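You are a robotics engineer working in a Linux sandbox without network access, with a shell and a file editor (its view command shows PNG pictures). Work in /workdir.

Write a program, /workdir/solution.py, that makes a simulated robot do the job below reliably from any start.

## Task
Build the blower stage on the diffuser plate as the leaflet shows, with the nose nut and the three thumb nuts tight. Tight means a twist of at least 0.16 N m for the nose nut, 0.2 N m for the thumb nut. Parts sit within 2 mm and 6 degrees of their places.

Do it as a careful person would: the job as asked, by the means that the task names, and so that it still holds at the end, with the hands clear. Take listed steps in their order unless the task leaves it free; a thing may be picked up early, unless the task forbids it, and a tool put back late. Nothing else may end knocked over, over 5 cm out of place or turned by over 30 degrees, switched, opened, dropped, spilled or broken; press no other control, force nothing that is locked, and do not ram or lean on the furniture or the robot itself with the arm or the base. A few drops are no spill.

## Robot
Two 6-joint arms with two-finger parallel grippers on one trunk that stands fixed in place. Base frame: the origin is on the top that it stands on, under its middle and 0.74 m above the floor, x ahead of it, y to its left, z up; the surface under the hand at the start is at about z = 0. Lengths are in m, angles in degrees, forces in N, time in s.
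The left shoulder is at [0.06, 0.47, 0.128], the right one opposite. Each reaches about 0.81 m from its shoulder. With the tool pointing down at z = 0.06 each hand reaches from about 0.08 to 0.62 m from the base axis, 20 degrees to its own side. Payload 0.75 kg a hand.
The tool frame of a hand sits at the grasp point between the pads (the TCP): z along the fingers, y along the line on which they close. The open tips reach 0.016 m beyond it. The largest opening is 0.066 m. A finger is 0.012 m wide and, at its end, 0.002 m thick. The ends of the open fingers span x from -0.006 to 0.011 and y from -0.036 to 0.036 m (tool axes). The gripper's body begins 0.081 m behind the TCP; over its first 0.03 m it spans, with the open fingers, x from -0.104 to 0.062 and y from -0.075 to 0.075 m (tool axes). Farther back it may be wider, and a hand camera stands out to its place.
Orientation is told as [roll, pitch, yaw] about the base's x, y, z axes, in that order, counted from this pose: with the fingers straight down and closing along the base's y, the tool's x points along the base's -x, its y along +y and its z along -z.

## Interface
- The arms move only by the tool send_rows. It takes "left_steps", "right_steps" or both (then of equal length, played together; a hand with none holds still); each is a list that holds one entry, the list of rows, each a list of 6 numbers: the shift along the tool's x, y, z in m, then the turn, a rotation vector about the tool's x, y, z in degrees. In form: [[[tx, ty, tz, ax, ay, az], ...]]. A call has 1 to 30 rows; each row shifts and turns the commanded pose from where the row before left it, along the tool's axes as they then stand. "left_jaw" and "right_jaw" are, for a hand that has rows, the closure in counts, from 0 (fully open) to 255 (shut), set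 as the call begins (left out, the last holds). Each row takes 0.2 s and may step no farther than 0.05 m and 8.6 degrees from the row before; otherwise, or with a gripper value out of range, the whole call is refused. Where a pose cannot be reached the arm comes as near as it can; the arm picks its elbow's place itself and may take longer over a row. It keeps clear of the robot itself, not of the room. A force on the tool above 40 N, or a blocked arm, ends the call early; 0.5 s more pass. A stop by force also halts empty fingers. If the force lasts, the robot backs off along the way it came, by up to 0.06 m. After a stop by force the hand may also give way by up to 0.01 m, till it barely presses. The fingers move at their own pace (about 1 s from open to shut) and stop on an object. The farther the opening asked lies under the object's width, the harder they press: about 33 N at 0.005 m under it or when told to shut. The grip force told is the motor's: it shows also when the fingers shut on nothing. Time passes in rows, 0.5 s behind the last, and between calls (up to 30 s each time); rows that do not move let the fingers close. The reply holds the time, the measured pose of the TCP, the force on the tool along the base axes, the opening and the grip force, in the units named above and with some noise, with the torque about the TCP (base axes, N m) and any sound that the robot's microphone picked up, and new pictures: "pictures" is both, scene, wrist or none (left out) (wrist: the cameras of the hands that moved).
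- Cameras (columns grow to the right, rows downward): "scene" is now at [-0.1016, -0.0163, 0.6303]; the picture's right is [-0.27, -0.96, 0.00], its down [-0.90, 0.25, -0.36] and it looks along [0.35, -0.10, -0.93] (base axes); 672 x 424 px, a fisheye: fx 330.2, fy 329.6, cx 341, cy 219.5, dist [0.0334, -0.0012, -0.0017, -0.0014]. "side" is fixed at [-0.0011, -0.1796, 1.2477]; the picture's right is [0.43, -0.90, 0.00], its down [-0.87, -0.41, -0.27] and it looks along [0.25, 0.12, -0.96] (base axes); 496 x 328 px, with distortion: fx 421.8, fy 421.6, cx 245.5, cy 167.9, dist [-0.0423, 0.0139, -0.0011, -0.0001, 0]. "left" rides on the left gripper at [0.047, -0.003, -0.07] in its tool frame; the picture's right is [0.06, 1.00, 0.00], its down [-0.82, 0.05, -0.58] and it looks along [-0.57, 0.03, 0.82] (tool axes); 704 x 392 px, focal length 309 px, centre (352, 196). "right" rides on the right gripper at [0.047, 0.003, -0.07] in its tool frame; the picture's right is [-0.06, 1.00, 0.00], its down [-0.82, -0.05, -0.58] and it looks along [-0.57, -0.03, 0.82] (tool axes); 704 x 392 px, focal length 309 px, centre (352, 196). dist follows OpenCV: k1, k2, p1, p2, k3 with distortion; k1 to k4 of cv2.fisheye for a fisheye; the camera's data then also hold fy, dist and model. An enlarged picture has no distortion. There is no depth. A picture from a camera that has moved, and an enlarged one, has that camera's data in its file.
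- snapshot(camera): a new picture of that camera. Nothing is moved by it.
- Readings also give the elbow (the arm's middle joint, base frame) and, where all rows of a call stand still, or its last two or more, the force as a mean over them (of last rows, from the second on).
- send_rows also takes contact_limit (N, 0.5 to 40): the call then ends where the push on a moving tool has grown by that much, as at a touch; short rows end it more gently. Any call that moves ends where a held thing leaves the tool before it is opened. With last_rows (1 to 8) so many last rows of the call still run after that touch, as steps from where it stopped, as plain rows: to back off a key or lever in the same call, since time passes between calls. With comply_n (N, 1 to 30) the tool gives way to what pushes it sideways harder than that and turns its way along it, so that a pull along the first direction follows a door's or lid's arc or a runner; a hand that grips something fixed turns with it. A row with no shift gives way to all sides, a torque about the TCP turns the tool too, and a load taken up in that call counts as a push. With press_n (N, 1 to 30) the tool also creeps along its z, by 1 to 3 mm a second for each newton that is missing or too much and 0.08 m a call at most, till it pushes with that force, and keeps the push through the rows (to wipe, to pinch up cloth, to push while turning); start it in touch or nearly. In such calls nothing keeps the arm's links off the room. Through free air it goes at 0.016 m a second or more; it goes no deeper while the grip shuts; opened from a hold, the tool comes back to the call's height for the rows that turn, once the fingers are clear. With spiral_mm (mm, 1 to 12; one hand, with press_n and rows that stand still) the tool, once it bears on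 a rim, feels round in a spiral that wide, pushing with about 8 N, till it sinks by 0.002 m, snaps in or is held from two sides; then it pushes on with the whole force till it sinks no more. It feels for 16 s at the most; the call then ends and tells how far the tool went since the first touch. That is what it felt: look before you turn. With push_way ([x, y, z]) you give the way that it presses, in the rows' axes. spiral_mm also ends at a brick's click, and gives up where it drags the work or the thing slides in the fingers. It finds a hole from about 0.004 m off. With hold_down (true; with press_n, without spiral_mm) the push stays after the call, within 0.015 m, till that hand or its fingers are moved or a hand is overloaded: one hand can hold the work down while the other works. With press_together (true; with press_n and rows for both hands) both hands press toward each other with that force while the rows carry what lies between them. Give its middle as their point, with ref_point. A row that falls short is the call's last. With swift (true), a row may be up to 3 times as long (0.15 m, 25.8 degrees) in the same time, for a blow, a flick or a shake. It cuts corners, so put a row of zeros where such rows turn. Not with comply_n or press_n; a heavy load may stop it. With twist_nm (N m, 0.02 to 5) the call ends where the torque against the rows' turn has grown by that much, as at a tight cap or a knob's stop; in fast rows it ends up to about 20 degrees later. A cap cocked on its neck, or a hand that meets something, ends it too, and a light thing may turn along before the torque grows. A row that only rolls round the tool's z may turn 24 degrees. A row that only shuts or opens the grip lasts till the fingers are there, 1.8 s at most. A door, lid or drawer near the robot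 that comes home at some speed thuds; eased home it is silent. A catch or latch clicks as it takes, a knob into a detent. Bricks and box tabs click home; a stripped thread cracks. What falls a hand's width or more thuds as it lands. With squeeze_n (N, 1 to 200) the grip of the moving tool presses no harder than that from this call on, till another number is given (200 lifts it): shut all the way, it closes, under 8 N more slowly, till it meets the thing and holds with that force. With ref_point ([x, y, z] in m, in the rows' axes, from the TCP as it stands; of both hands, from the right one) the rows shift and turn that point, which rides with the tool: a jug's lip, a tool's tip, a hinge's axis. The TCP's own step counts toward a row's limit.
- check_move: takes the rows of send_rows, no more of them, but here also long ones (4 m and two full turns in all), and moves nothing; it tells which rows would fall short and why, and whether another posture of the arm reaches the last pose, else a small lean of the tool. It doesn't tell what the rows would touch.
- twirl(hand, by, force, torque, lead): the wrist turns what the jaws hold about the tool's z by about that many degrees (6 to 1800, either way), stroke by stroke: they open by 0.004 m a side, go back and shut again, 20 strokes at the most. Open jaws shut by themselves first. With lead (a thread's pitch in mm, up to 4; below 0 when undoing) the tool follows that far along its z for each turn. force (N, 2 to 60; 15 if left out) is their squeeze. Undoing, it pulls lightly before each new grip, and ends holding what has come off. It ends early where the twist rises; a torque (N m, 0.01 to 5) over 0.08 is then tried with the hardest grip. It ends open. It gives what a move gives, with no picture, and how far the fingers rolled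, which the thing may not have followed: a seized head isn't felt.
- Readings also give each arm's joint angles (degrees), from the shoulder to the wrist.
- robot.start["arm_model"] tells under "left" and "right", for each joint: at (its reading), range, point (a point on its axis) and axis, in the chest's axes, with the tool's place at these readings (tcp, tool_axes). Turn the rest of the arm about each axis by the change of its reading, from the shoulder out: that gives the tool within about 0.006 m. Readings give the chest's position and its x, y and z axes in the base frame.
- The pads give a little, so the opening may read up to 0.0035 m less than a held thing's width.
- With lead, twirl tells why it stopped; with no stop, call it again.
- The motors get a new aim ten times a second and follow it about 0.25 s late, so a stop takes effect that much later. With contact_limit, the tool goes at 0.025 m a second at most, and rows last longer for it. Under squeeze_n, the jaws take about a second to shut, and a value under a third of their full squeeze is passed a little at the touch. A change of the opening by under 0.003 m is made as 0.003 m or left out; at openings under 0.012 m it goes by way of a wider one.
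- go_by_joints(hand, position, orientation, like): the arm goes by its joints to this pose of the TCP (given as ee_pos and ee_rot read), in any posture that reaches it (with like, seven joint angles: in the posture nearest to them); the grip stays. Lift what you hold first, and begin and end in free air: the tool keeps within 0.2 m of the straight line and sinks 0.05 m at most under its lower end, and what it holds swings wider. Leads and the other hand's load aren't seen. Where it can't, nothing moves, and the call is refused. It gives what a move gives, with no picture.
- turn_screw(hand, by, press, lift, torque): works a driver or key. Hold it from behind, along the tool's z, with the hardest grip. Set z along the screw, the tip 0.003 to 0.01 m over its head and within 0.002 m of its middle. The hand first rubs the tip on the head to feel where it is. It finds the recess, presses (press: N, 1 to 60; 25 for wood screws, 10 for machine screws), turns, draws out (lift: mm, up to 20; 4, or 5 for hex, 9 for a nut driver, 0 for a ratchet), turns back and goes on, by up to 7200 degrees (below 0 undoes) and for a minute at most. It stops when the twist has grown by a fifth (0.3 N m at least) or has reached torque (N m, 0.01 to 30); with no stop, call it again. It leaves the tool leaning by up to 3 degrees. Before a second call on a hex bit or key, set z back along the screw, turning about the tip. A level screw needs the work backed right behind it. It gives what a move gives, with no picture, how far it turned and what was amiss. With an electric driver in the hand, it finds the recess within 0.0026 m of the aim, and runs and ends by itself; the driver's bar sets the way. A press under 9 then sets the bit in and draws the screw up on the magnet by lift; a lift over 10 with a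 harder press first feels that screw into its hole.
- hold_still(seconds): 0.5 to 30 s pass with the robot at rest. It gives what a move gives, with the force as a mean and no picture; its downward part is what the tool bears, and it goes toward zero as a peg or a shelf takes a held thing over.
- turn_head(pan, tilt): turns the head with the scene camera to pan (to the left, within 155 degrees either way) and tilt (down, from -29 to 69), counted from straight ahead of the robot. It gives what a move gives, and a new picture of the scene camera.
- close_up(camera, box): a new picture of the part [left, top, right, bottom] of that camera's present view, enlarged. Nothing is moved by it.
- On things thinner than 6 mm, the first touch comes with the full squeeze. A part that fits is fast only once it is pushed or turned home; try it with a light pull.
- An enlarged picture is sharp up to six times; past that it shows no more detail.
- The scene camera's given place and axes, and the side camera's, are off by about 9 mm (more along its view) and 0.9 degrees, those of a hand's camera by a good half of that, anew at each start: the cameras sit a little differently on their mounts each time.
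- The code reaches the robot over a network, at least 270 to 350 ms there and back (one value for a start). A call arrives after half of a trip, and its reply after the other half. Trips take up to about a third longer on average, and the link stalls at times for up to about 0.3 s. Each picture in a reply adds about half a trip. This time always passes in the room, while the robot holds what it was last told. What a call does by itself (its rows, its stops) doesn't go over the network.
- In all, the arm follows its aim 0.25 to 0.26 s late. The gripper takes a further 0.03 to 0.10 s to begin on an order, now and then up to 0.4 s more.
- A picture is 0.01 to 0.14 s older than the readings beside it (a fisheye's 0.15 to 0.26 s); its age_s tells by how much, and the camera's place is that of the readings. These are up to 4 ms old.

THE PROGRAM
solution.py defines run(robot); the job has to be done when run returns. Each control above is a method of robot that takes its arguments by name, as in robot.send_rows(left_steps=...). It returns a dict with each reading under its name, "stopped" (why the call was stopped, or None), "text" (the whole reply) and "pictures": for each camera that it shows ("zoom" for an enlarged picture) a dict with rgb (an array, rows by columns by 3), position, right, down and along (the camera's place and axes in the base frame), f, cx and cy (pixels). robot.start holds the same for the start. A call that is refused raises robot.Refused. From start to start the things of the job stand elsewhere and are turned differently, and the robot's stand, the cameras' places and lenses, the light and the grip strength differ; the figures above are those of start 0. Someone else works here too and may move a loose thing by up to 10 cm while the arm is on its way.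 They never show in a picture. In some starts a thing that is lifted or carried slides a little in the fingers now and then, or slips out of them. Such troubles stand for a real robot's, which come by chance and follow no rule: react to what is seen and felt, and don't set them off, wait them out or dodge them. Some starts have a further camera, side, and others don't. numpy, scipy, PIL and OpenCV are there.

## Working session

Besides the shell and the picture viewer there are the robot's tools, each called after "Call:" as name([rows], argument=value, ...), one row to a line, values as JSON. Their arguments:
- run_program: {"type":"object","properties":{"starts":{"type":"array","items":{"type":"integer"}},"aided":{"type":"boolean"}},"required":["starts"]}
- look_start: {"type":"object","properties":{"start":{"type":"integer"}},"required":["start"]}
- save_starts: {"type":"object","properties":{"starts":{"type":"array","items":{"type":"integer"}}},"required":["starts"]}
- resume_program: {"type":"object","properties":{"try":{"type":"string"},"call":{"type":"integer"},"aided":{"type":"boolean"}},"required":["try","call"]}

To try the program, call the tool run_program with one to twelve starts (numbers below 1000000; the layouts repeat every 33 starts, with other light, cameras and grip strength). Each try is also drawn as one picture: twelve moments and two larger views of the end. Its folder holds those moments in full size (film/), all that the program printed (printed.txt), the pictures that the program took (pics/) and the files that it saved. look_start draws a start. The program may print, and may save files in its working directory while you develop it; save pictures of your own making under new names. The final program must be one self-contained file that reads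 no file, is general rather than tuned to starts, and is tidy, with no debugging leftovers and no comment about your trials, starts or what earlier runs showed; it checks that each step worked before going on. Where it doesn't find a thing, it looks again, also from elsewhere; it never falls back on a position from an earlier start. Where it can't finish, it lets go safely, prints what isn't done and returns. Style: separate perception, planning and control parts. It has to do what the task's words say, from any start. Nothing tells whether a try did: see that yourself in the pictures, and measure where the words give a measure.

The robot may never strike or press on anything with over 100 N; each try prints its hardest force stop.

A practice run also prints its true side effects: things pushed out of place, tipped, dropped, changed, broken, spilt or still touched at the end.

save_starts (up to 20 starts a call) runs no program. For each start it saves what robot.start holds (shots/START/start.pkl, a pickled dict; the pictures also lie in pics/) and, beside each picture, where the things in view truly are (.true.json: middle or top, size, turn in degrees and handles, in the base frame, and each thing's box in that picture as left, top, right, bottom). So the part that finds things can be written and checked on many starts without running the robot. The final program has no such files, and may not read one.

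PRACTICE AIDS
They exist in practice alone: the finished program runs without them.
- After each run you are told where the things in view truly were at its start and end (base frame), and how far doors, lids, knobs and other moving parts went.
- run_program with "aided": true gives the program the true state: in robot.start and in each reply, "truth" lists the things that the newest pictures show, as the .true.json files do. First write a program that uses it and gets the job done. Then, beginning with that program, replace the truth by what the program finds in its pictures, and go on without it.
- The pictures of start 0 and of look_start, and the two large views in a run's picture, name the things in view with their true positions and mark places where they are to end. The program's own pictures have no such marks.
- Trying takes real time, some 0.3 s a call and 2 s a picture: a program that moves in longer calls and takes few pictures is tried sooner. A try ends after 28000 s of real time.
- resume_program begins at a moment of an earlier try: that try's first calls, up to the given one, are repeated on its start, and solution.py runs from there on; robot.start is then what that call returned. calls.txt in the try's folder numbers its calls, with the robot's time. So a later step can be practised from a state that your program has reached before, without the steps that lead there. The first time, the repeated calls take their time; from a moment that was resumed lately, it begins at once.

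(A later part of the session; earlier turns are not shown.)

Call:
run_program(starts=[45,46,47,48,49,50,51,52,53,54,55,56])

```text
start 45: the program ran to its end; ended at 1637 s after 958 calls; force stops 0; side effects: none; picture: runs/036_start45/film.png
truly, at the start (base frame, m): diffuser vane middle [0.237, -0.243, 0.011], turned 28.0 degrees; diffuser vane middle [0.297, 0.238, 0.011], turned -107.0 degrees; diffuser vane middle [0.286, 0.032, 0.011], turned -8.0 degrees; diffuser vane middle [0.138, 0.206, 0.011], turned -143.0 degrees; diffuser vane middle [0.412, 0.118, 0.011], turned -13.0 degrees; diffuser vane middle [0.274, 0.309, 0.011], turned 29.0 degrees; diffuser vane middle [0.483, 0.204, 0.011], turned 32.0 degrees; diffuser vane middle [0.105, -0.043, 0.011], turned -27.0 degrees; diffuser vane middle [0.359, 0.268, 0.011], turned 8.0 degrees; shaft collar middle [0.331, 0.405, 0.005], turned -90.0 degrees; labyrinth seal middle [0.464, -0.026, 0.006], turned 4.0 degrees; stage impeller middle [0.178, 0.298, 0.023], turned -81.0 degrees; inlet shroud middle [0.402, -0.501, 0.023], turned 145.0 degrees; spacer sleeve middle [0.151, -0.345, 0.008], turned -93.0 degrees; spacer sleeve middle [0.47, -0.075, 0.008], turned -34.0 degrees; spacer sleeve middle [0.208, -0.422, 0.008], turned -87.0 degrees
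truly, at the end (base frame, m): diffuser vane middle [0.318, -0.16, 0.055], turned -25.0 degrees; diffuser vane middle [0.254, -0.077, 0.055], turned -145.0 degrees; diffuser vane middle [0.358, -0.063, 0.055], turned 95.0 degrees; diffuser vane middle [0.282, -0.046, 0.055], turned 175.0 degrees; diffuser vane middle [0.37, -0.103, 0.055], turned 55.0 degrees; diffuser vane middle [0.323, -0.041, 0.055], turned 135.0 degrees; diffuser vane middle [0.277, -0.151, 0.055], turned -65.0 degrees; diffuser vane middle [0.253, -0.118, 0.055], turned -105.0 degrees; shaft collar middle [0.31, -0.1, 0.041], turned -89.0 degrees; labyrinth seal middle [0.31, -0.1, 0.038], turned 6.0 degrees; stage impeller middle [0.31, -0.1, 0.069], turned -21.0 degrees; inlet shroud middle [0.303, -0.112, 0.089], turned 150.0 degrees; spacer sleeve middle [0.404, -0.1, 0.058], turned -153.0 degrees; spacer sleeve middle [0.263, -0.019, 0.058], turned -124.0 degrees; spacer sleeve middle [0.262, -0.182, 0.058], turned -58.0 degrees; nose nut middle [0.31, -0.1, 0.105], turned 82.0 degrees
   134 #49 TROUBLE the diffuser vane is no longer where it was
[]
clock 1636.7 calls 959 pics 150 real 3441 cpu 32 seated 20

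start 46: the program ran to its end; ended at 2661 s after 1154 calls; force stops 1, the hardest at 40 N; side effects: none; picture: runs/036_start46/film.png
truly, at the start (base frame, m): diffuser vane middle [0.229, 0.143, 0.011], turned -37.0 degrees; diffuser vane middle [0.228, 0.415, 0.011], turned 173.0 degrees; diffuser vane middle [0.144, -0.057, 0.011], turned 98.0 degrees; diffuser vane middle [0.171, 0.236, 0.011], turned -103.0 degrees; diffuser vane middle [0.273, 0.252, 0.011], turned -71.0 degrees; diffuser vane middle [0.363, 0.222, 0.011], turned 56.0 degrees; diffuser vane middle [0.214, 0.233, 0.011], turned -116.0 degrees; diffuser vane middle [0.151, 0.336, 0.011], turned -102.0 degrees; diffuser vane middle [0.381, 0.276, 0.011], turned -77.0 degrees; shaft collar middle [0.501, 0.419, 0.005], turned -80.0 degrees; labyrinth seal middle [0.371, 0.354, 0.006], turned -121.0 degrees; stage impeller middle [0.604, 0.264, 0.023], turned -166.0 degrees; inlet shroud middle [0.481, -0.41, 0.023], turned -114.0 degrees; spacer sleeve middle [0.331, -0.139, 0.008], turned 160.0 degrees; spacer sleeve middle [0.28, -0.264, 0.008], turned 58.0 degrees; spacer sleeve middle [0.376, -0.146, 0.008], turned -78.0 degrees
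truly, at the end (base frame, m): diffuser vane middle [0.355, -0.041, 0.055], turned 15.0 degrees; diffuser vane middle [0.37, -0.003, 0.055], turned 55.0 degrees; diffuser vane middle [0.254, 0.023, 0.055], turned -145.0 degrees; diffuser vane middle [0.323, 0.059, 0.055], turned 135.0 degrees; diffuser vane middle [0.282, 0.054, 0.055], turned 175.0 degrees; diffuser vane middle [0.278, -0.051, 0.055], turned -65.0 degrees; diffuser vane middle [0.253, -0.019, 0.055], turned -105.0 degrees; diffuser vane middle [0.318, -0.06, 0.055], turned -25.0 degrees; diffuser vane middle [0.358, 0.037, 0.055], turned 95.0 degrees; shaft collar middle [0.31, 0.0, 0.041], turned 165.0 degrees; labyrinth seal middle [0.31, 0.0, 0.038], turned 118.0 degrees; stage impeller middle [0.31, 0.0, 0.069], turned -107.0 degrees; inlet shroud middle [0.323, 0.0, 0.089], turned -90.0 degrees; spacer sleeve middle [0.404, 0.0, 0.058], turned -152.0 degrees; nose nut middle [0.31, 0.0, 0.105], turned 136.0 degrees; thumb nut middle [0.398, -0.011, 0.085], turned 70.0 degrees
   159 #60 TROUBLE the left arm was stopped: stopped in row 4 (left hand): the held thing left the tool; the commanded pose is now
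   279 #121 TROUBLE the left arm was stopped: stopped in row 1 (left hand): the held thing left the tool; the commanded pose is no
   741 #397 TROUBLE the left arm was stopped: stopped in row 5 (left hand): the held thing left the tool; the commanded pose is no
  1386 #762 TROUBLE the right arm was stopped: stopped in row 6 (right hand): the held thing left the tool; the commanded pose is 
  1785 #978 TROUBLE the right arm was stopped: stopped in row 13 (right hand): the force on the tool passed its limit at 40 N (the
  1790 #982 TROUBLE the thumb nut has come off its thread
  2649 #1152 GIVEN UP no thumb nut was found that can be brought to its seat
['fit 1 x thumb nut']
clock 2660.8 calls 1155 pics 258 real 4918 cpu 69 seated 19

start 47: the program ran to its end; ended at 1605 s after 843 calls; force stops 0; side effects: none; picture: runs/036_start47/film.png
truly, at the start (base frame, m): diffuser vane middle [0.398, 0.013, 0.011], turned -101.0 degrees; diffuser vane middle [0.004, 0.26, 0.011], turned 6.0 degrees; diffuser vane middle [0.068, 0.118, 0.011], turned -105.0 degrees; diffuser vane middle [0.148, -0.099, 0.011], turned 87.0 degrees; diffuser vane middle [0.392, 0.138, 0.011], turned -78.0 degrees; diffuser vane middle [0.489, 0.294, 0.011], turned -44.0 degrees; diffuser vane middle [0.163, 0.354, 0.011], turned -34.0 degrees; diffuser vane middle [0.352, 0.343, 0.011], turned 6.0 degrees; diffuser vane middle [0.302, 0.119, 0.011], turned 48.0 degrees; shaft collar middle [0.341, 0.392, 0.005], turned 102.0 degrees; labyrinth seal middle [0.335, 0.246, 0.006], turned 121.0 degrees; stage impeller middle [0.208, 0.242, 0.023], turned -127.0 degrees; inlet shroud middle [0.323, -0.48, 0.023], turned 66.0 degrees; spacer sleeve middle [0.118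, -0.321, 0.008], turned -129.0 degrees; spacer sleeve middle [0.381, -0.199, 0.008], turned 179.0 degrees; spacer sleeve middle [0.12, 0.061, 0.008], turned 109.0 degrees
truly, at the end (base frame, m): diffuser vane middle [0.202, -0.068, 0.055], turned -105.0 degrees; diffuser vane middle [0.321, -0.052, 0.055], turned 55.0 degrees; diffuser vane middle [0.268, -0.11, 0.055], turned -25.0 degrees; diffuser vane middle [0.228, -0.101, 0.055], turned -65.0 degrees; diffuser vane middle [0.273, 0.008, 0.055], turned 135.0 degrees; diffuser vane middle [0.304, -0.091, 0.055], turned 15.0 degrees; diffuser vane middle [0.232, 0.004, 0.055], turned 175.0 degrees; diffuser vane middle [0.308, -0.013, 0.055], turned 95.0 degrees; shaft collar middle [0.26, -0.049, 0.041], turned 15.0 degrees; labyrinth seal middle [0.26, -0.05, 0.038], turned 32.0 degrees; stage impeller middle [0.26, -0.049, 0.069], turned -158.0 degrees; inlet shroud middle [0.254, -0.062, 0.089], turned 150.0 degrees; spacer sleeve middle [0.354, -0.05, 0.058], turned 171.0 degrees; spacer sleeve middle [0.213, 0.031, 0.058], turned 118.0 degrees; spacer sleeve middle [0.213, -0.132, 0.058], turned 49.0 degrees; nose nut middle [0.26, -0.05, 0.105], turned 107.0 degrees
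   280 #100 TROUBLE the left arm was stopped: stopped in row 21 (left hand): the held thing left the tool; the commanded pose is n
   444 #187 TROUBLE there is no room for the fingers at the diffuser vane
[]
clock 1605.2 calls 844 pics 140 real 3167 cpu 32 seated 20

start 48: the program ran to its end; ended at 2251 s after 949 calls; force stops 0; side effects: stage nut0 on the floor; picture: runs/036_start48/film.png
truly, at the start (base frame, m): diffuser vane middle [0.319, 0.354, 0.011], turned -99.0 degrees; diffuser vane middle [0.079, -0.036, 0.011], turned 43.0 degrees; diffuser vane middle [0.369, 0.149, 0.011], turned -41.0 degrees; diffuser vane middle [0.468, -0.03, 0.011], turned -31.0 degrees; diffuser vane middle [0.285, 0.276, 0.011], turned 143.0 degrees; diffuser vane middle [0.175, 0.216, 0.011], turned -170.0 degrees; diffuser vane middle [0.377, 0.385, 0.011], turned -112.0 degrees; diffuser vane middle [0.369, 0.104, 0.011], turned 1.0 degrees; diffuser vane middle [0.163, -0.078, 0.011], turned -109.0 degrees; shaft collar middle [0.303, 0.222, 0.005], turned -93.0 degrees; labyrinth seal middle [0.172, 0.346, 0.006], turned 109.0 degrees; stage impeller middle [0.197, 0.089, 0.023], turned 129.0 degrees; inlet shroud middle [0.53, -0.46, 0.023], turned 140.0 degrees; spacer sleeve middle [0.198, -0.443, 0.008], turned -2.0 degrees; spacer sleeve middle [0.188, -0.19, 0.008], turned -132.0 degrees; spacer sleeve middle [0.267, -0.262, 0.008], turned -163.0 degrees
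truly, at the end (base frame, m): diffuser vane middle [0.354, -0.14, 0.055], turned 15.0 degrees; diffuser vane middle [0.252, -0.118, 0.055], turned -105.0 degrees; diffuser vane middle [0.37, -0.103, 0.055], turned 55.0 degrees; diffuser vane middle [0.318, -0.16, 0.055], turned -25.0 degrees; diffuser vane middle [0.254, -0.077, 0.055], turned -144.0 degrees; diffuser vane middle [0.358, -0.062, 0.055], turned 95.0 degrees; diffuser vane middle [0.282, -0.046, 0.055], turned 176.0 degrees; diffuser vane middle [0.278, -0.151, 0.055], turned -65.0 degrees; diffuser vane middle [0.323, -0.041, 0.055], turned 135.0 degrees; shaft collar middle [0.31, -0.1, 0.041], turned 27.0 degrees; labyrinth seal middle [0.31, -0.1, 0.038], turned -71.0 degrees; stage impeller middle [0.31, -0.1, 0.069], turned 130.0 degrees; inlet shroud middle [0.303, -0.111, 0.089], turned 150.0 degrees; nose nut middle [0.31, -0.1, 0.105], turned 107.0 degrees; thumb nut middle [-3.801, 2.016, -0.727], turned -42.0 degrees; thumb nut middle [0.263, -0.018, 0.08], turned 70.0 degrees
  1148 #639 TROUBLE the right arm was stopped: stopped in row 11 (right hand): the held thing left the tool; the commanded pose is
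  2244 #948 GIVEN UP no thumb nut was found that can be brought to its seat
['fit 1 x thumb nut']
clock 2251.2 calls 950 pics 218 real 4234 cpu 43 seated 19

start 49: the program ran to its end; ended at 1426 s after 752 calls; force stops 0; side effects: none; picture: runs/036_start49/film.png
truly, at the start (base frame, m): diffuser vane middle [0.461, -0.095, 0.011], turned -94.0 degrees; diffuser vane middle [0.176, 0.15, 0.011], turned -79.0 degrees; diffuser vane middle [0.186, 0.396, 0.011], turned 160.0 degrees; diffuser vane middle [0.413, 0.375, 0.011], turned -38.0 degrees; diffuser vane middle [0.147, -0.031, 0.011], turned 27.0 degrees; diffuser vane middle [0.403, 0.32, 0.011], turned 62.0 degrees; diffuser vane middle [0.198, 0.054, 0.011], turned -6.0 degrees; diffuser vane middle [0.115, 0.044, 0.011], turned -70.0 degrees; diffuser vane middle [0.268, 0.099, 0.011], turned -34.0 degrees; shaft collar middle [0.439, 0.07, 0.005], turned -75.0 degrees; labyrinth seal middle [0.355, 0.072, 0.006], turned 21.0 degrees; stage impeller middle [0.422, 0.226, 0.023], turned -82.0 degrees; inlet shroud middle [0.508, -0.513, 0.023], turned -89.0 degrees; spacer sleeve middle [0.351, -0.361, 0.008], turned 40.0 degrees; spacer sleeve middle [0.477, -0.001, 0.008], turned -32.0 degrees; spacer sleeve middle [0.176, -0.104, 0.008], turned 92.0 degrees
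truly, at the end (base frame, m): diffuser vane middle [0.323, -0.041, 0.055], turned 135.0 degrees; diffuser vane middle [0.254, -0.077, 0.055], turned -145.0 degrees; diffuser vane middle [0.355, -0.14, 0.055], turned 15.0 degrees; diffuser vane middle [0.282, -0.046, 0.055], turned 175.0 degrees; diffuser vane middle [0.318, -0.16, 0.055], turned -25.0 degrees; diffuser vane middle [0.358, -0.064, 0.055], turned 95.0 degrees; diffuser vane middle [0.253, -0.119, 0.055], turned -105.0 degrees; diffuser vane middle [0.278, -0.151, 0.055], turned -65.0 degrees; shaft collar middle [0.31, -0.1, 0.041], turned -76.0 degrees; labyrinth seal middle [0.31, -0.1, 0.038], turned 22.0 degrees; stage impeller middle [0.31, -0.1, 0.069], turned -18.0 degrees; inlet shroud middle [0.323, -0.101, 0.089], turned -90.0 degrees; spacer sleeve middle [0.404, -0.101, 0.058], turned -164.0 degrees; spacer sleeve middle [0.263, -0.182, 0.058], turned -28.0 degrees; nose nut middle [0.31, -0.1, 0.105], turned 83.0 degrees; thumb nut middle [0.263, -0.181, 0.08], turned -77.0 degrees
   136 #49 TROUBLE the diffuser vane is no longer where it was
   654 #342 TROUBLE the left arm was stopped: stopped in row 2 (left hand): the held thing left the tool; the commanded pose is no
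[]
clock 1426.2 calls 753 pics 125 real 2922 cpu 30 seated 20

start 50: the program ran to its end; ended at 1939 s after 1121 calls; force stops 0; side effects: none; picture: runs/036_start50/film.png
truly, at the start (base frame, m): diffuser vane middle [0.37, 0.122, 0.011], turned 116.0 degrees; diffuser vane middle [0.131, -0.034, 0.011], turned 38.0 degrees; diffuser vane middle [0.295, 0.12, 0.011], turned 47.0 degrees; diffuser vane middle [0.298, 0.017, 0.011], turned -16.0 degrees; diffuser vane middle [0.474, 0.012, 0.011], turned -46.0 degrees; diffuser vane middle [0.486, 0.215, 0.011], turned 97.0 degrees; diffuser vane middle [0.17, 0.337, 0.011], turned 115.0 degrees; diffuser vane middle [0.351, -0.258, 0.011], turned -130.0 degrees; diffuser vane middle [0.472, -0.116, 0.011], turned -106.0 degrees; shaft collar middle [0.114, 0.359, 0.005], turned -138.0 degrees; labyrinth seal middle [0.275, 0.205, 0.006], turned -141.0 degrees; stage impeller middle [0.422, 0.377, 0.023], turned 138.0 degrees; inlet shroud middle [0.44, -0.465, 0.023], turned 135.0 degrees; spacer sleeve middle [0.452, -0.243, 0.008], turned -98.0 degrees; spacer sleeve middle [0.396, 0.043, 0.008], turned -126.0 degrees; spacer sleeve middle [0.147, -0.121, 0.008], turned -70.0 degrees
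truly, at the end (base frame, m): diffuser vane middle [0.358, -0.063, 0.055], turned 95.0 degrees; diffuser vane middle [0.355, -0.141, 0.055], turned 15.0 degrees; diffuser vane middle [0.252, -0.118, 0.055], turned -105.0 degrees; diffuser vane middle [0.278, -0.151, 0.055], turned -65.0 degrees; diffuser vane middle [0.318, -0.159, 0.055], turned -25.0 degrees; diffuser vane middle [0.282, -0.047, 0.055], turned 175.0 degrees; diffuser vane middle [0.323, -0.041, 0.055], turned 135.0 degrees; diffuser vane middle [0.254, -0.077, 0.055], turned -145.0 degrees; shaft collar middle [0.31, -0.1, 0.041], turned 10.0 degrees; labyrinth seal middle [0.31, -0.1, 0.038], turned 128.0 degrees; stage impeller middle [0.31, -0.1, 0.069], turned 13.0 degrees; inlet shroud middle [0.322, -0.1, 0.089], turned -90.0 degrees; spacer sleeve middle [0.263, -0.019, 0.058], turned 171.0 degrees; nose nut middle [0.31, -0.1, 0.105], turned 25.0 degrees; thumb nut middle [0.263, -0.181, 0.08], turned 90.0 degrees; thumb nut middle [0.263, -0.018, 0.08], turned -99.0 degrees
   377 #208 TROUBLE the diffuser vane is no longer where it was
  1370 #796 TROUBLE the inlet shroud did not go in
[]
clock 1938.8 calls 1122 pics 164 real 3932 cpu 40 seated 20

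start 51: the program ran to its end; ended at 1474 s after 791 calls; force stops 0; side effects: none; picture: runs/036_start51/film.png
truly, at the start (base frame, m): diffuser vane middle [0.147, 0.243, 0.011], turned 29.0 degrees; diffuser vane middle [0.16, 0.175, 0.011], turned -157.0 degrees; diffuser vane middle [0.221, 0.43, 0.011], turned -155.0 degrees; diffuser vane middle [0.198, 0.505, 0.011], turned -120.0 degrees; diffuser vane middle [0.278, 0.664, 0.011], turned -179.0 degrees; diffuser vane middle [0.096, 0.314, 0.011], turned 67.0 degrees; diffuser vane middle [0.115, 0.154, 0.011], turned -81.0 degrees; diffuser vane middle [0.446, 0.116, 0.011], turned 100.0 degrees; diffuser vane middle [0.371, 0.593, 0.011], turned -141.0 degrees; shaft collar middle [0.337, 0.492, 0.005], turned -97.0 degrees; labyrinth seal middle [0.323, 0.393, 0.006], turned 150.0 degrees; stage impeller middle [0.523, 0.477, 0.023], turned 24.0 degrees; inlet shroud middle [0.476, -0.243, 0.023], turned -8.0 degrees; nose nut middle [0.315, 0.31, 0.011], turned 21.0 degrees; thumb nut middle [0.283, -0.19, 0.008], turned 57.0 degrees; thumb nut middle [0.045, -0.285, 0.008], turned -90.0 degrees
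truly, at the end (base frame, m): diffuser vane middle [0.355, 0.059, 0.055], turned 15.0 degrees; diffuser vane middle [0.282, 0.154, 0.055], turned 175.0 degrees; diffuser vane middle [0.278, 0.05, 0.055], turned -65.0 degrees; diffuser vane middle [0.358, 0.137, 0.055], turned 95.0 degrees; diffuser vane middle [0.37, 0.098, 0.055], turned 55.0 degrees; diffuser vane middle [0.252, 0.081, 0.055], turned -104.0 degrees; diffuser vane middle [0.318, 0.04, 0.055], turned -25.0 degrees; diffuser vane middle [0.323, 0.159, 0.055], turned 135.0 degrees; diffuser vane middle [0.254, 0.122, 0.055], turned -145.0 degrees; labyrinth seal middle [0.31, 0.1, 0.038], turned 31.0 degrees; stage impeller middle [0.31, 0.1, 0.069], turned -131.0 degrees; inlet shroud middle [0.304, 0.089, 0.089], turned 150.0 degrees; spacer sleeve middle [0.404, 0.1, 0.058], turned -154.0 degrees; nose nut middle [0.31, 0.1, 0.105], turned -29.0 degrees; thumb nut middle [0.263, 0.019, 0.08], turned -63.0 degrees; thumb nut middle [0.404, 0.1, 0.08], turned 35.0 degrees
[]
clock 1473.5 calls 792 pics 127 real 3004 cpu 30 seated 20

start 52: the program ran to its end; ended at 1695 s after 1005 calls; force stops 0; side effects: none; picture: runs/036_start52/film.png
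truly, at the start (base frame, m): diffuser vane middle [0.28, 0.079, 0.011], turned -63.0 degrees; diffuser vane middle [0.476, 0.018, 0.011], turned -173.0 degrees; diffuser vane middle [0.083, 0.261, 0.011], turned 53.0 degrees; diffuser vane middle [0.327, -0.248, 0.011], turned -154.0 degrees; diffuser vane middle [0.17, 0.249, 0.011], turned 120.0 degrees; diffuser vane middle [0.161, 0.075, 0.011], turned 45.0 degrees; diffuser vane middle [0.165, -0.139, 0.011], turned -76.0 degrees; diffuser vane middle [0.084, 0.08, 0.011], turned 66.0 degrees; diffuser vane middle [0.378, 0.229, 0.011], turned 165.0 degrees; shaft collar middle [0.407, 0.346, 0.005], turned 80.0 degrees; labyrinth seal middle [0.339, 0.156, 0.006], turned -41.0 degrees; stage impeller middle [0.288, 0.331, 0.023], turned -94.0 degrees; inlet shroud middle [0.427, -0.409, 0.023], turned -71.0 degrees; spacer sleeve middle [0.183, -0.384, 0.008], turned 36.0 degrees; spacer sleeve middle [0.164, -0.016, 0.008], turned -78.0 degrees; spacer sleeve middle [0.18, -0.292, 0.008], turned 139.0 degrees
truly, at the end (base frame, m): diffuser vane middle [0.323, 0.008, 0.055], turned 135.0 degrees; diffuser vane middle [0.318, -0.11, 0.055], turned -25.0 degrees; diffuser vane middle [0.254, -0.027, 0.055], turned -145.0 degrees; diffuser vane middle [0.358, -0.014, 0.055], turned 95.0 degrees; diffuser vane middle [0.278, -0.101, 0.055], turned -65.0 degrees; diffuser vane middle [0.371, -0.052, 0.055], turned 55.0 degrees; diffuser vane middle [0.282, 0.004, 0.055], turned 175.0 degrees; shaft collar middle [0.31, -0.05, 0.041], turned -10.0 degrees; labyrinth seal middle [0.31, -0.05, 0.038], turned -70.0 degrees; stage impeller middle [0.31, -0.05, 0.069], turned -156.0 degrees; inlet shroud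 middle [0.303, -0.039, 0.089], turned 30.0 degrees; nose nut middle [0.31, -0.05, 0.105], turned -156.0 degrees; thumb nut middle [0.263, -0.131, 0.08], turned 137.0 degrees; thumb nut middle [0.404, -0.05, 0.08], turned -164.0 degrees; thumb nut middle [0.263, 0.031, 0.08], turned -69.0 degrees
   308 #135 TROUBLE the diffuser vane is no longer where it was
   566 #337 TROUBLE the diffuser vane did not go in
[]
clock 1695.0 calls 1006 pics 154 real 3371 cpu 33 seated 20

start 53: the program ran to its end; ended at 1629 s after 943 calls; force stops 0; side effects: none; picture: runs/036_start53/film.png
truly, at the start (base frame, m): diffuser vane middle [0.234, 0.297, 0.011], turned -71.0 degrees; diffuser vane middle [0.114, -0.114, 0.011], turned 122.0 degrees; diffuser vane middle [0.058, 0.172, 0.011], turned 135.0 degrees; diffuser vane middle [0.311, 0.283, 0.011], turned -172.0 degrees; diffuser vane middle [0.332, 0.104, 0.011], turned -166.0 degrees; diffuser vane middle [0.484, 0.084, 0.011], turned -105.0 degrees; diffuser vane middle [0.339, 0.143, 0.011], turned 169.0 degrees; diffuser vane middle [0.1, 0.002, 0.011], turned 24.0 degrees; diffuser vane middle [0.449, -0.033, 0.011], turned -116.0 degrees; shaft collar middle [0.191, 0.149, 0.005], turned -60.0 degrees; labyrinth seal middle [0.372, 0.39, 0.006], turned -90.0 degrees; stage impeller middle [0.473, 0.358, 0.023], turned 79.0 degrees; inlet shroud middle [0.423, -0.459, 0.023], turned -100.0 degrees; spacer sleeve middle [0.288, -0.46, 0.008], turned -68.0 degrees; spacer sleeve middle [0.345, -0.241, 0.008], turned 84.0 degrees; nose nut middle [0.389, 0.254, 0.011], turned 87.0 degrees
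truly, at the end (base frame, m): diffuser vane middle [0.358, -0.013, 0.055], turned 95.0 degrees; diffuser vane middle [0.323, 0.009, 0.055], turned 134.0 degrees; diffuser vane middle [0.254, -0.026, 0.055], turned -145.0 degrees; diffuser vane middle [0.355, -0.091, 0.055], turned 15.0 degrees; diffuser vane middle [0.282, 0.004, 0.055], turned 175.0 degrees; diffuser vane middle [0.253, -0.069, 0.055], turned -105.0 degrees; diffuser vane middle [0.37, -0.052, 0.055], turned 55.0 degrees; diffuser vane middle [0.318, -0.11, 0.055], turned -25.0 degrees; diffuser vane middle [0.278, -0.101, 0.055], turned -65.0 degrees; shaft collar middle [0.31, -0.05, 0.041], turned -151.0 degrees; labyrinth seal middle [0.31, -0.05, 0.038], turned 146.0 degrees; stage impeller middle [0.31, -0.05, 0.069], turned 18.0 degrees; inlet shroud middle [0.303, -0.039, 0.089], turned 30.0 degrees; spacer sleeve middle [0.404, -0.05, 0.058], turned -143.0 degrees; nose nut middle [0.31, -0.05, 0.105], turned -129.0 degrees; thumb nut middle [0.263, -0.131, 0.08], turned -163.0 degrees
   185 #75 TROUBLE the diffuser vane is no longer where it was
   309 #142 TROUBLE there is no room for the fingers at the diffuser vane
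[]
clock 1628.8 calls 944 pics 140 real 3261 cpu 31 seated 20

start 54: the program ran to its end; ended at 1704 s after 945 calls; force stops 0; side effects: none; picture: runs/036_start54/film.png
truly, at the start (base frame, m): diffuser vane middle [0.169, 0.227, 0.011], turned 31.0 degrees; diffuser vane middle [0.075, 0.085, 0.011], turned -139.0 degrees; diffuser vane middle [0.199, 0.139, 0.011], turned 60.0 degrees; diffuser vane middle [0.4, -0.132, 0.011], turned -113.0 degrees; diffuser vane middle [0.483, 0.341, 0.011], turned -35.0 degrees; diffuser vane middle [0.277, 0.35, 0.011], turned -56.0 degrees; diffuser vane middle [0.055, -0.083, 0.011], turned -5.0 degrees; diffuser vane middle [0.184, 0.364, 0.011], turned -63.0 degrees; diffuser vane middle [0.25, 0.286, 0.011], turned 154.0 degrees; shaft collar middle [0.251, 0.132, 0.005], turned -27.0 degrees; labyrinth seal middle [0.324, 0.261, 0.006], turned -167.0 degrees; stage impeller middle [0.361, 0.139, 0.023], turned -101.0 degrees; inlet shroud middle [0.354, -0.38, 0.023], turned 177.0 degrees; spacer sleeve middle [0.124, -0.012, 0.008], turned 168.0 degrees; spacer sleeve middle [0.116, -0.055, 0.008], turned -24.0 degrees; spacer sleeve middle [0.172, -0.388, 0.008], turned 71.0 degrees
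truly, at the end (base frame, m): diffuser vane middle [0.305, -0.09, 0.055], turned 15.0 degrees; diffuser vane middle [0.228, -0.101, 0.055], turned -65.0 degrees; diffuser vane middle [0.321, -0.053, 0.055], turned 55.0 degrees; diffuser vane middle [0.273, 0.009, 0.055], turned 135.0 degrees; diffuser vane middle [0.204, -0.027, 0.055], turned -145.0 degrees; diffuser vane middle [0.232, 0.003, 0.055], turned 175.0 degrees; diffuser vane middle [0.268, -0.11, 0.055], turned -25.0 degrees; diffuser vane middle [0.203, -0.069, 0.055], turned -105.0 degrees; diffuser vane middle [0.308, -0.013, 0.055], turned 95.0 degrees; shaft collar middle [0.26, -0.05, 0.041], turned -31.0 degrees; labyrinth seal middle [0.26, -0.051, 0.042], turned 97.0 degrees; stage impeller middle [0.26, -0.05, 0.071], turned -106.0 degrees; inlet shroud middle [0.273, -0.05, 0.089], turned -90.0 degrees; spacer sleeve middle [0.213, 0.032, 0.058], turned 108.0 degrees; spacer sleeve middle [0.354, -0.05, 0.058], turned 40.0 degrees; nose nut middle [0.26, -0.05, 0.107], turned -55.0 degrees
   129 #45 TROUBLE the diffuser vane is no longer where it was
   936 #512 TROUBLE the left arm was stopped: stopped in row 15 (left hand): the held thing left the tool; the commanded pose is n
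[]
clock 1704.0 calls 946 pics 135 real 3759 cpu 35 seated 20

start 55: the program ran to its end; ended at 1638 s after 876 calls; force stops 0; side effects: none; picture: runs/036_start55/film.png
truly, at the start (base frame, m): diffuser vane middle [0.202, 0.222, 0.011], turned 4.0 degrees; diffuser vane middle [0.387, 0.369, 0.011], turned 100.0 degrees; diffuser vane middle [0.38, 0.501, 0.011], turned -57.0 degrees; diffuser vane middle [0.331, 0.44, 0.011], turned 151.0 degrees; diffuser vane middle [0.359, 0.309, 0.011], turned 8.0 degrees; diffuser vane middle [0.121, 0.137, 0.011], turned -22.0 degrees; diffuser vane middle [0.47, 0.273, 0.011], turned -149.0 degrees; diffuser vane middle [0.46, 0.074, 0.011], turned -168.0 degrees; diffuser vane middle [0.236, 0.312, 0.011], turned -161.0 degrees; shaft collar middle [0.303, 0.277, 0.005], turned -63.0 degrees; labyrinth seal middle [0.135, 0.352, 0.006], turned -147.0 degrees; stage impeller middle [0.461, 0.45, 0.023], turned -14.0 degrees; inlet shroud middle [0.218, -0.323, 0.023], turned 178.0 degrees; spacer sleeve middle [0.26, 0.262, 0.008], turned -39.0 degrees; spacer sleeve middle [0.066, 0.023, 0.008], turned 3.0 degrees; spacer sleeve middle [0.341, -0.087, 0.008], turned -106.0 degrees
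truly, at the end (base frame, m): diffuser vane middle [0.355, 0.06, 0.055], turned 15.0 degrees; diffuser vane middle [0.278, 0.05, 0.055], turned -65.0 degrees; diffuser vane middle [0.323, 0.159, 0.055], turned 135.0 degrees; diffuser vane middle [0.253, 0.082, 0.055], turned -105.0 degrees; diffuser vane middle [0.318, 0.041, 0.055], turned -25.0 degrees; diffuser vane middle [0.37, 0.098, 0.055], turned 55.0 degrees; diffuser vane middle [0.282, 0.154, 0.055], turned 175.0 degrees; diffuser vane middle [0.358, 0.136, 0.055], turned 95.0 degrees; diffuser vane middle [0.254, 0.123, 0.055], turned -145.0 degrees; shaft collar middle [0.31, 0.1, 0.041], turned -94.0 degrees; labyrinth seal middle [0.31, 0.1, 0.038], turned -148.0 degrees; stage impeller middle [0.31, 0.1, 0.069], turned 14.0 degrees; inlet shroud middle [0.304, 0.088, 0.089], turned 150.0 degrees; spacer sleeve middle [0.263, 0.182, 0.058], turned 50.0 degrees; spacer sleeve middle [0.404, 0.1, 0.058], turned -27.0 degrees; spacer sleeve middle [0.263, 0.018, 0.058], turned 163.0 degrees
   449 #221 TROUBLE the left arm was stopped: stopped in row 2 (left hand): the held thing left the tool; the commanded pose is no
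[]
clock 1638.0 calls 877 pics 131 real 3624 cpu 28 seated 20

start 56: the program ran to its end; ended at 1730 s after 1052 calls; force stops 0; side effects: none; picture: runs/036_start56/film.png
truly, at the start (base frame, m): diffuser vane middle [0.445, 0.339, 0.011], turned -147.0 degrees; diffuser vane middle [0.31, 0.123, 0.011], turned -83.0 degrees; diffuser vane middle [0.132, 0.272, 0.011], turned -11.0 degrees; diffuser vane middle [0.023, 0.339, 0.011], turned 90.0 degrees; diffuser vane middle [0.332, 0.24, 0.011], turned 116.0 degrees; diffuser vane middle [0.0, 0.104, 0.011], turned -67.0 degrees; diffuser vane middle [0.132, 0.336, 0.011], turned 5.0 degrees; diffuser vane middle [0.412, 0.117, 0.011], turned 75.0 degrees; diffuser vane middle [0.362, 0.186, 0.011], turned 11.0 degrees; shaft collar middle [0.242, 0.211, 0.005], turned 85.0 degrees; labyrinth seal middle [0.172, 0.198, 0.006], turned 6.0 degrees; stage impeller middle [0.33, 0.454, 0.023], turned 172.0 degrees; inlet shroud middle [0.363, -0.455, 0.023], turned 57.0 degrees; nose nut middle [0.058, 0.136, 0.011], turned -160.0 degrees; thumb nut middle [0.06, -0.346, 0.008], turned 54.0 degrees; thumb nut middle [0.194, -0.269, 0.008], turned -160.0 degrees
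truly, at the end (base frame, m): diffuser vane middle [0.273, 0.009, 0.055], turned 135.0 degrees; diffuser vane middle [0.204, -0.027, 0.055], turned -145.0 degrees; diffuser vane middle [0.32, -0.052, 0.055], turned 55.0 degrees; diffuser vane middle [0.203, -0.069, 0.055], turned -105.0 degrees; diffuser vane middle [0.232, 0.003, 0.055], turned 175.0 degrees; diffuser vane middle [0.228, -0.102, 0.055], turned -65.0 degrees; diffuser vane middle [0.268, -0.11, 0.055], turned -25.0 degrees; diffuser vane middle [0.305, -0.091, 0.055], turned 15.0 degrees; diffuser vane middle [0.308, -0.013, 0.055], turned 95.0 degrees; shaft collar middle [0.26, -0.051, 0.041], turned 146.0 degrees; labyrinth seal middle [0.26, -0.05, 0.038], turned -53.0 degrees; stage impeller middle [0.26, -0.05, 0.069], turned 141.0 degrees; inlet shroud middle [0.254, -0.062, 0.089], turned 150.0 degrees; spacer sleeve middle [0.214, 0.032, 0.058], turned -60.0 degrees; nose nut middle [0.26, -0.05, 0.105], turned -62.0 degrees; thumb nut middle [0.213, 0.031, 0.08], turned -146.0 degrees
[]
clock 1729.7 calls 1053 pics 148 real 3513 cpu 35 seated 20
```

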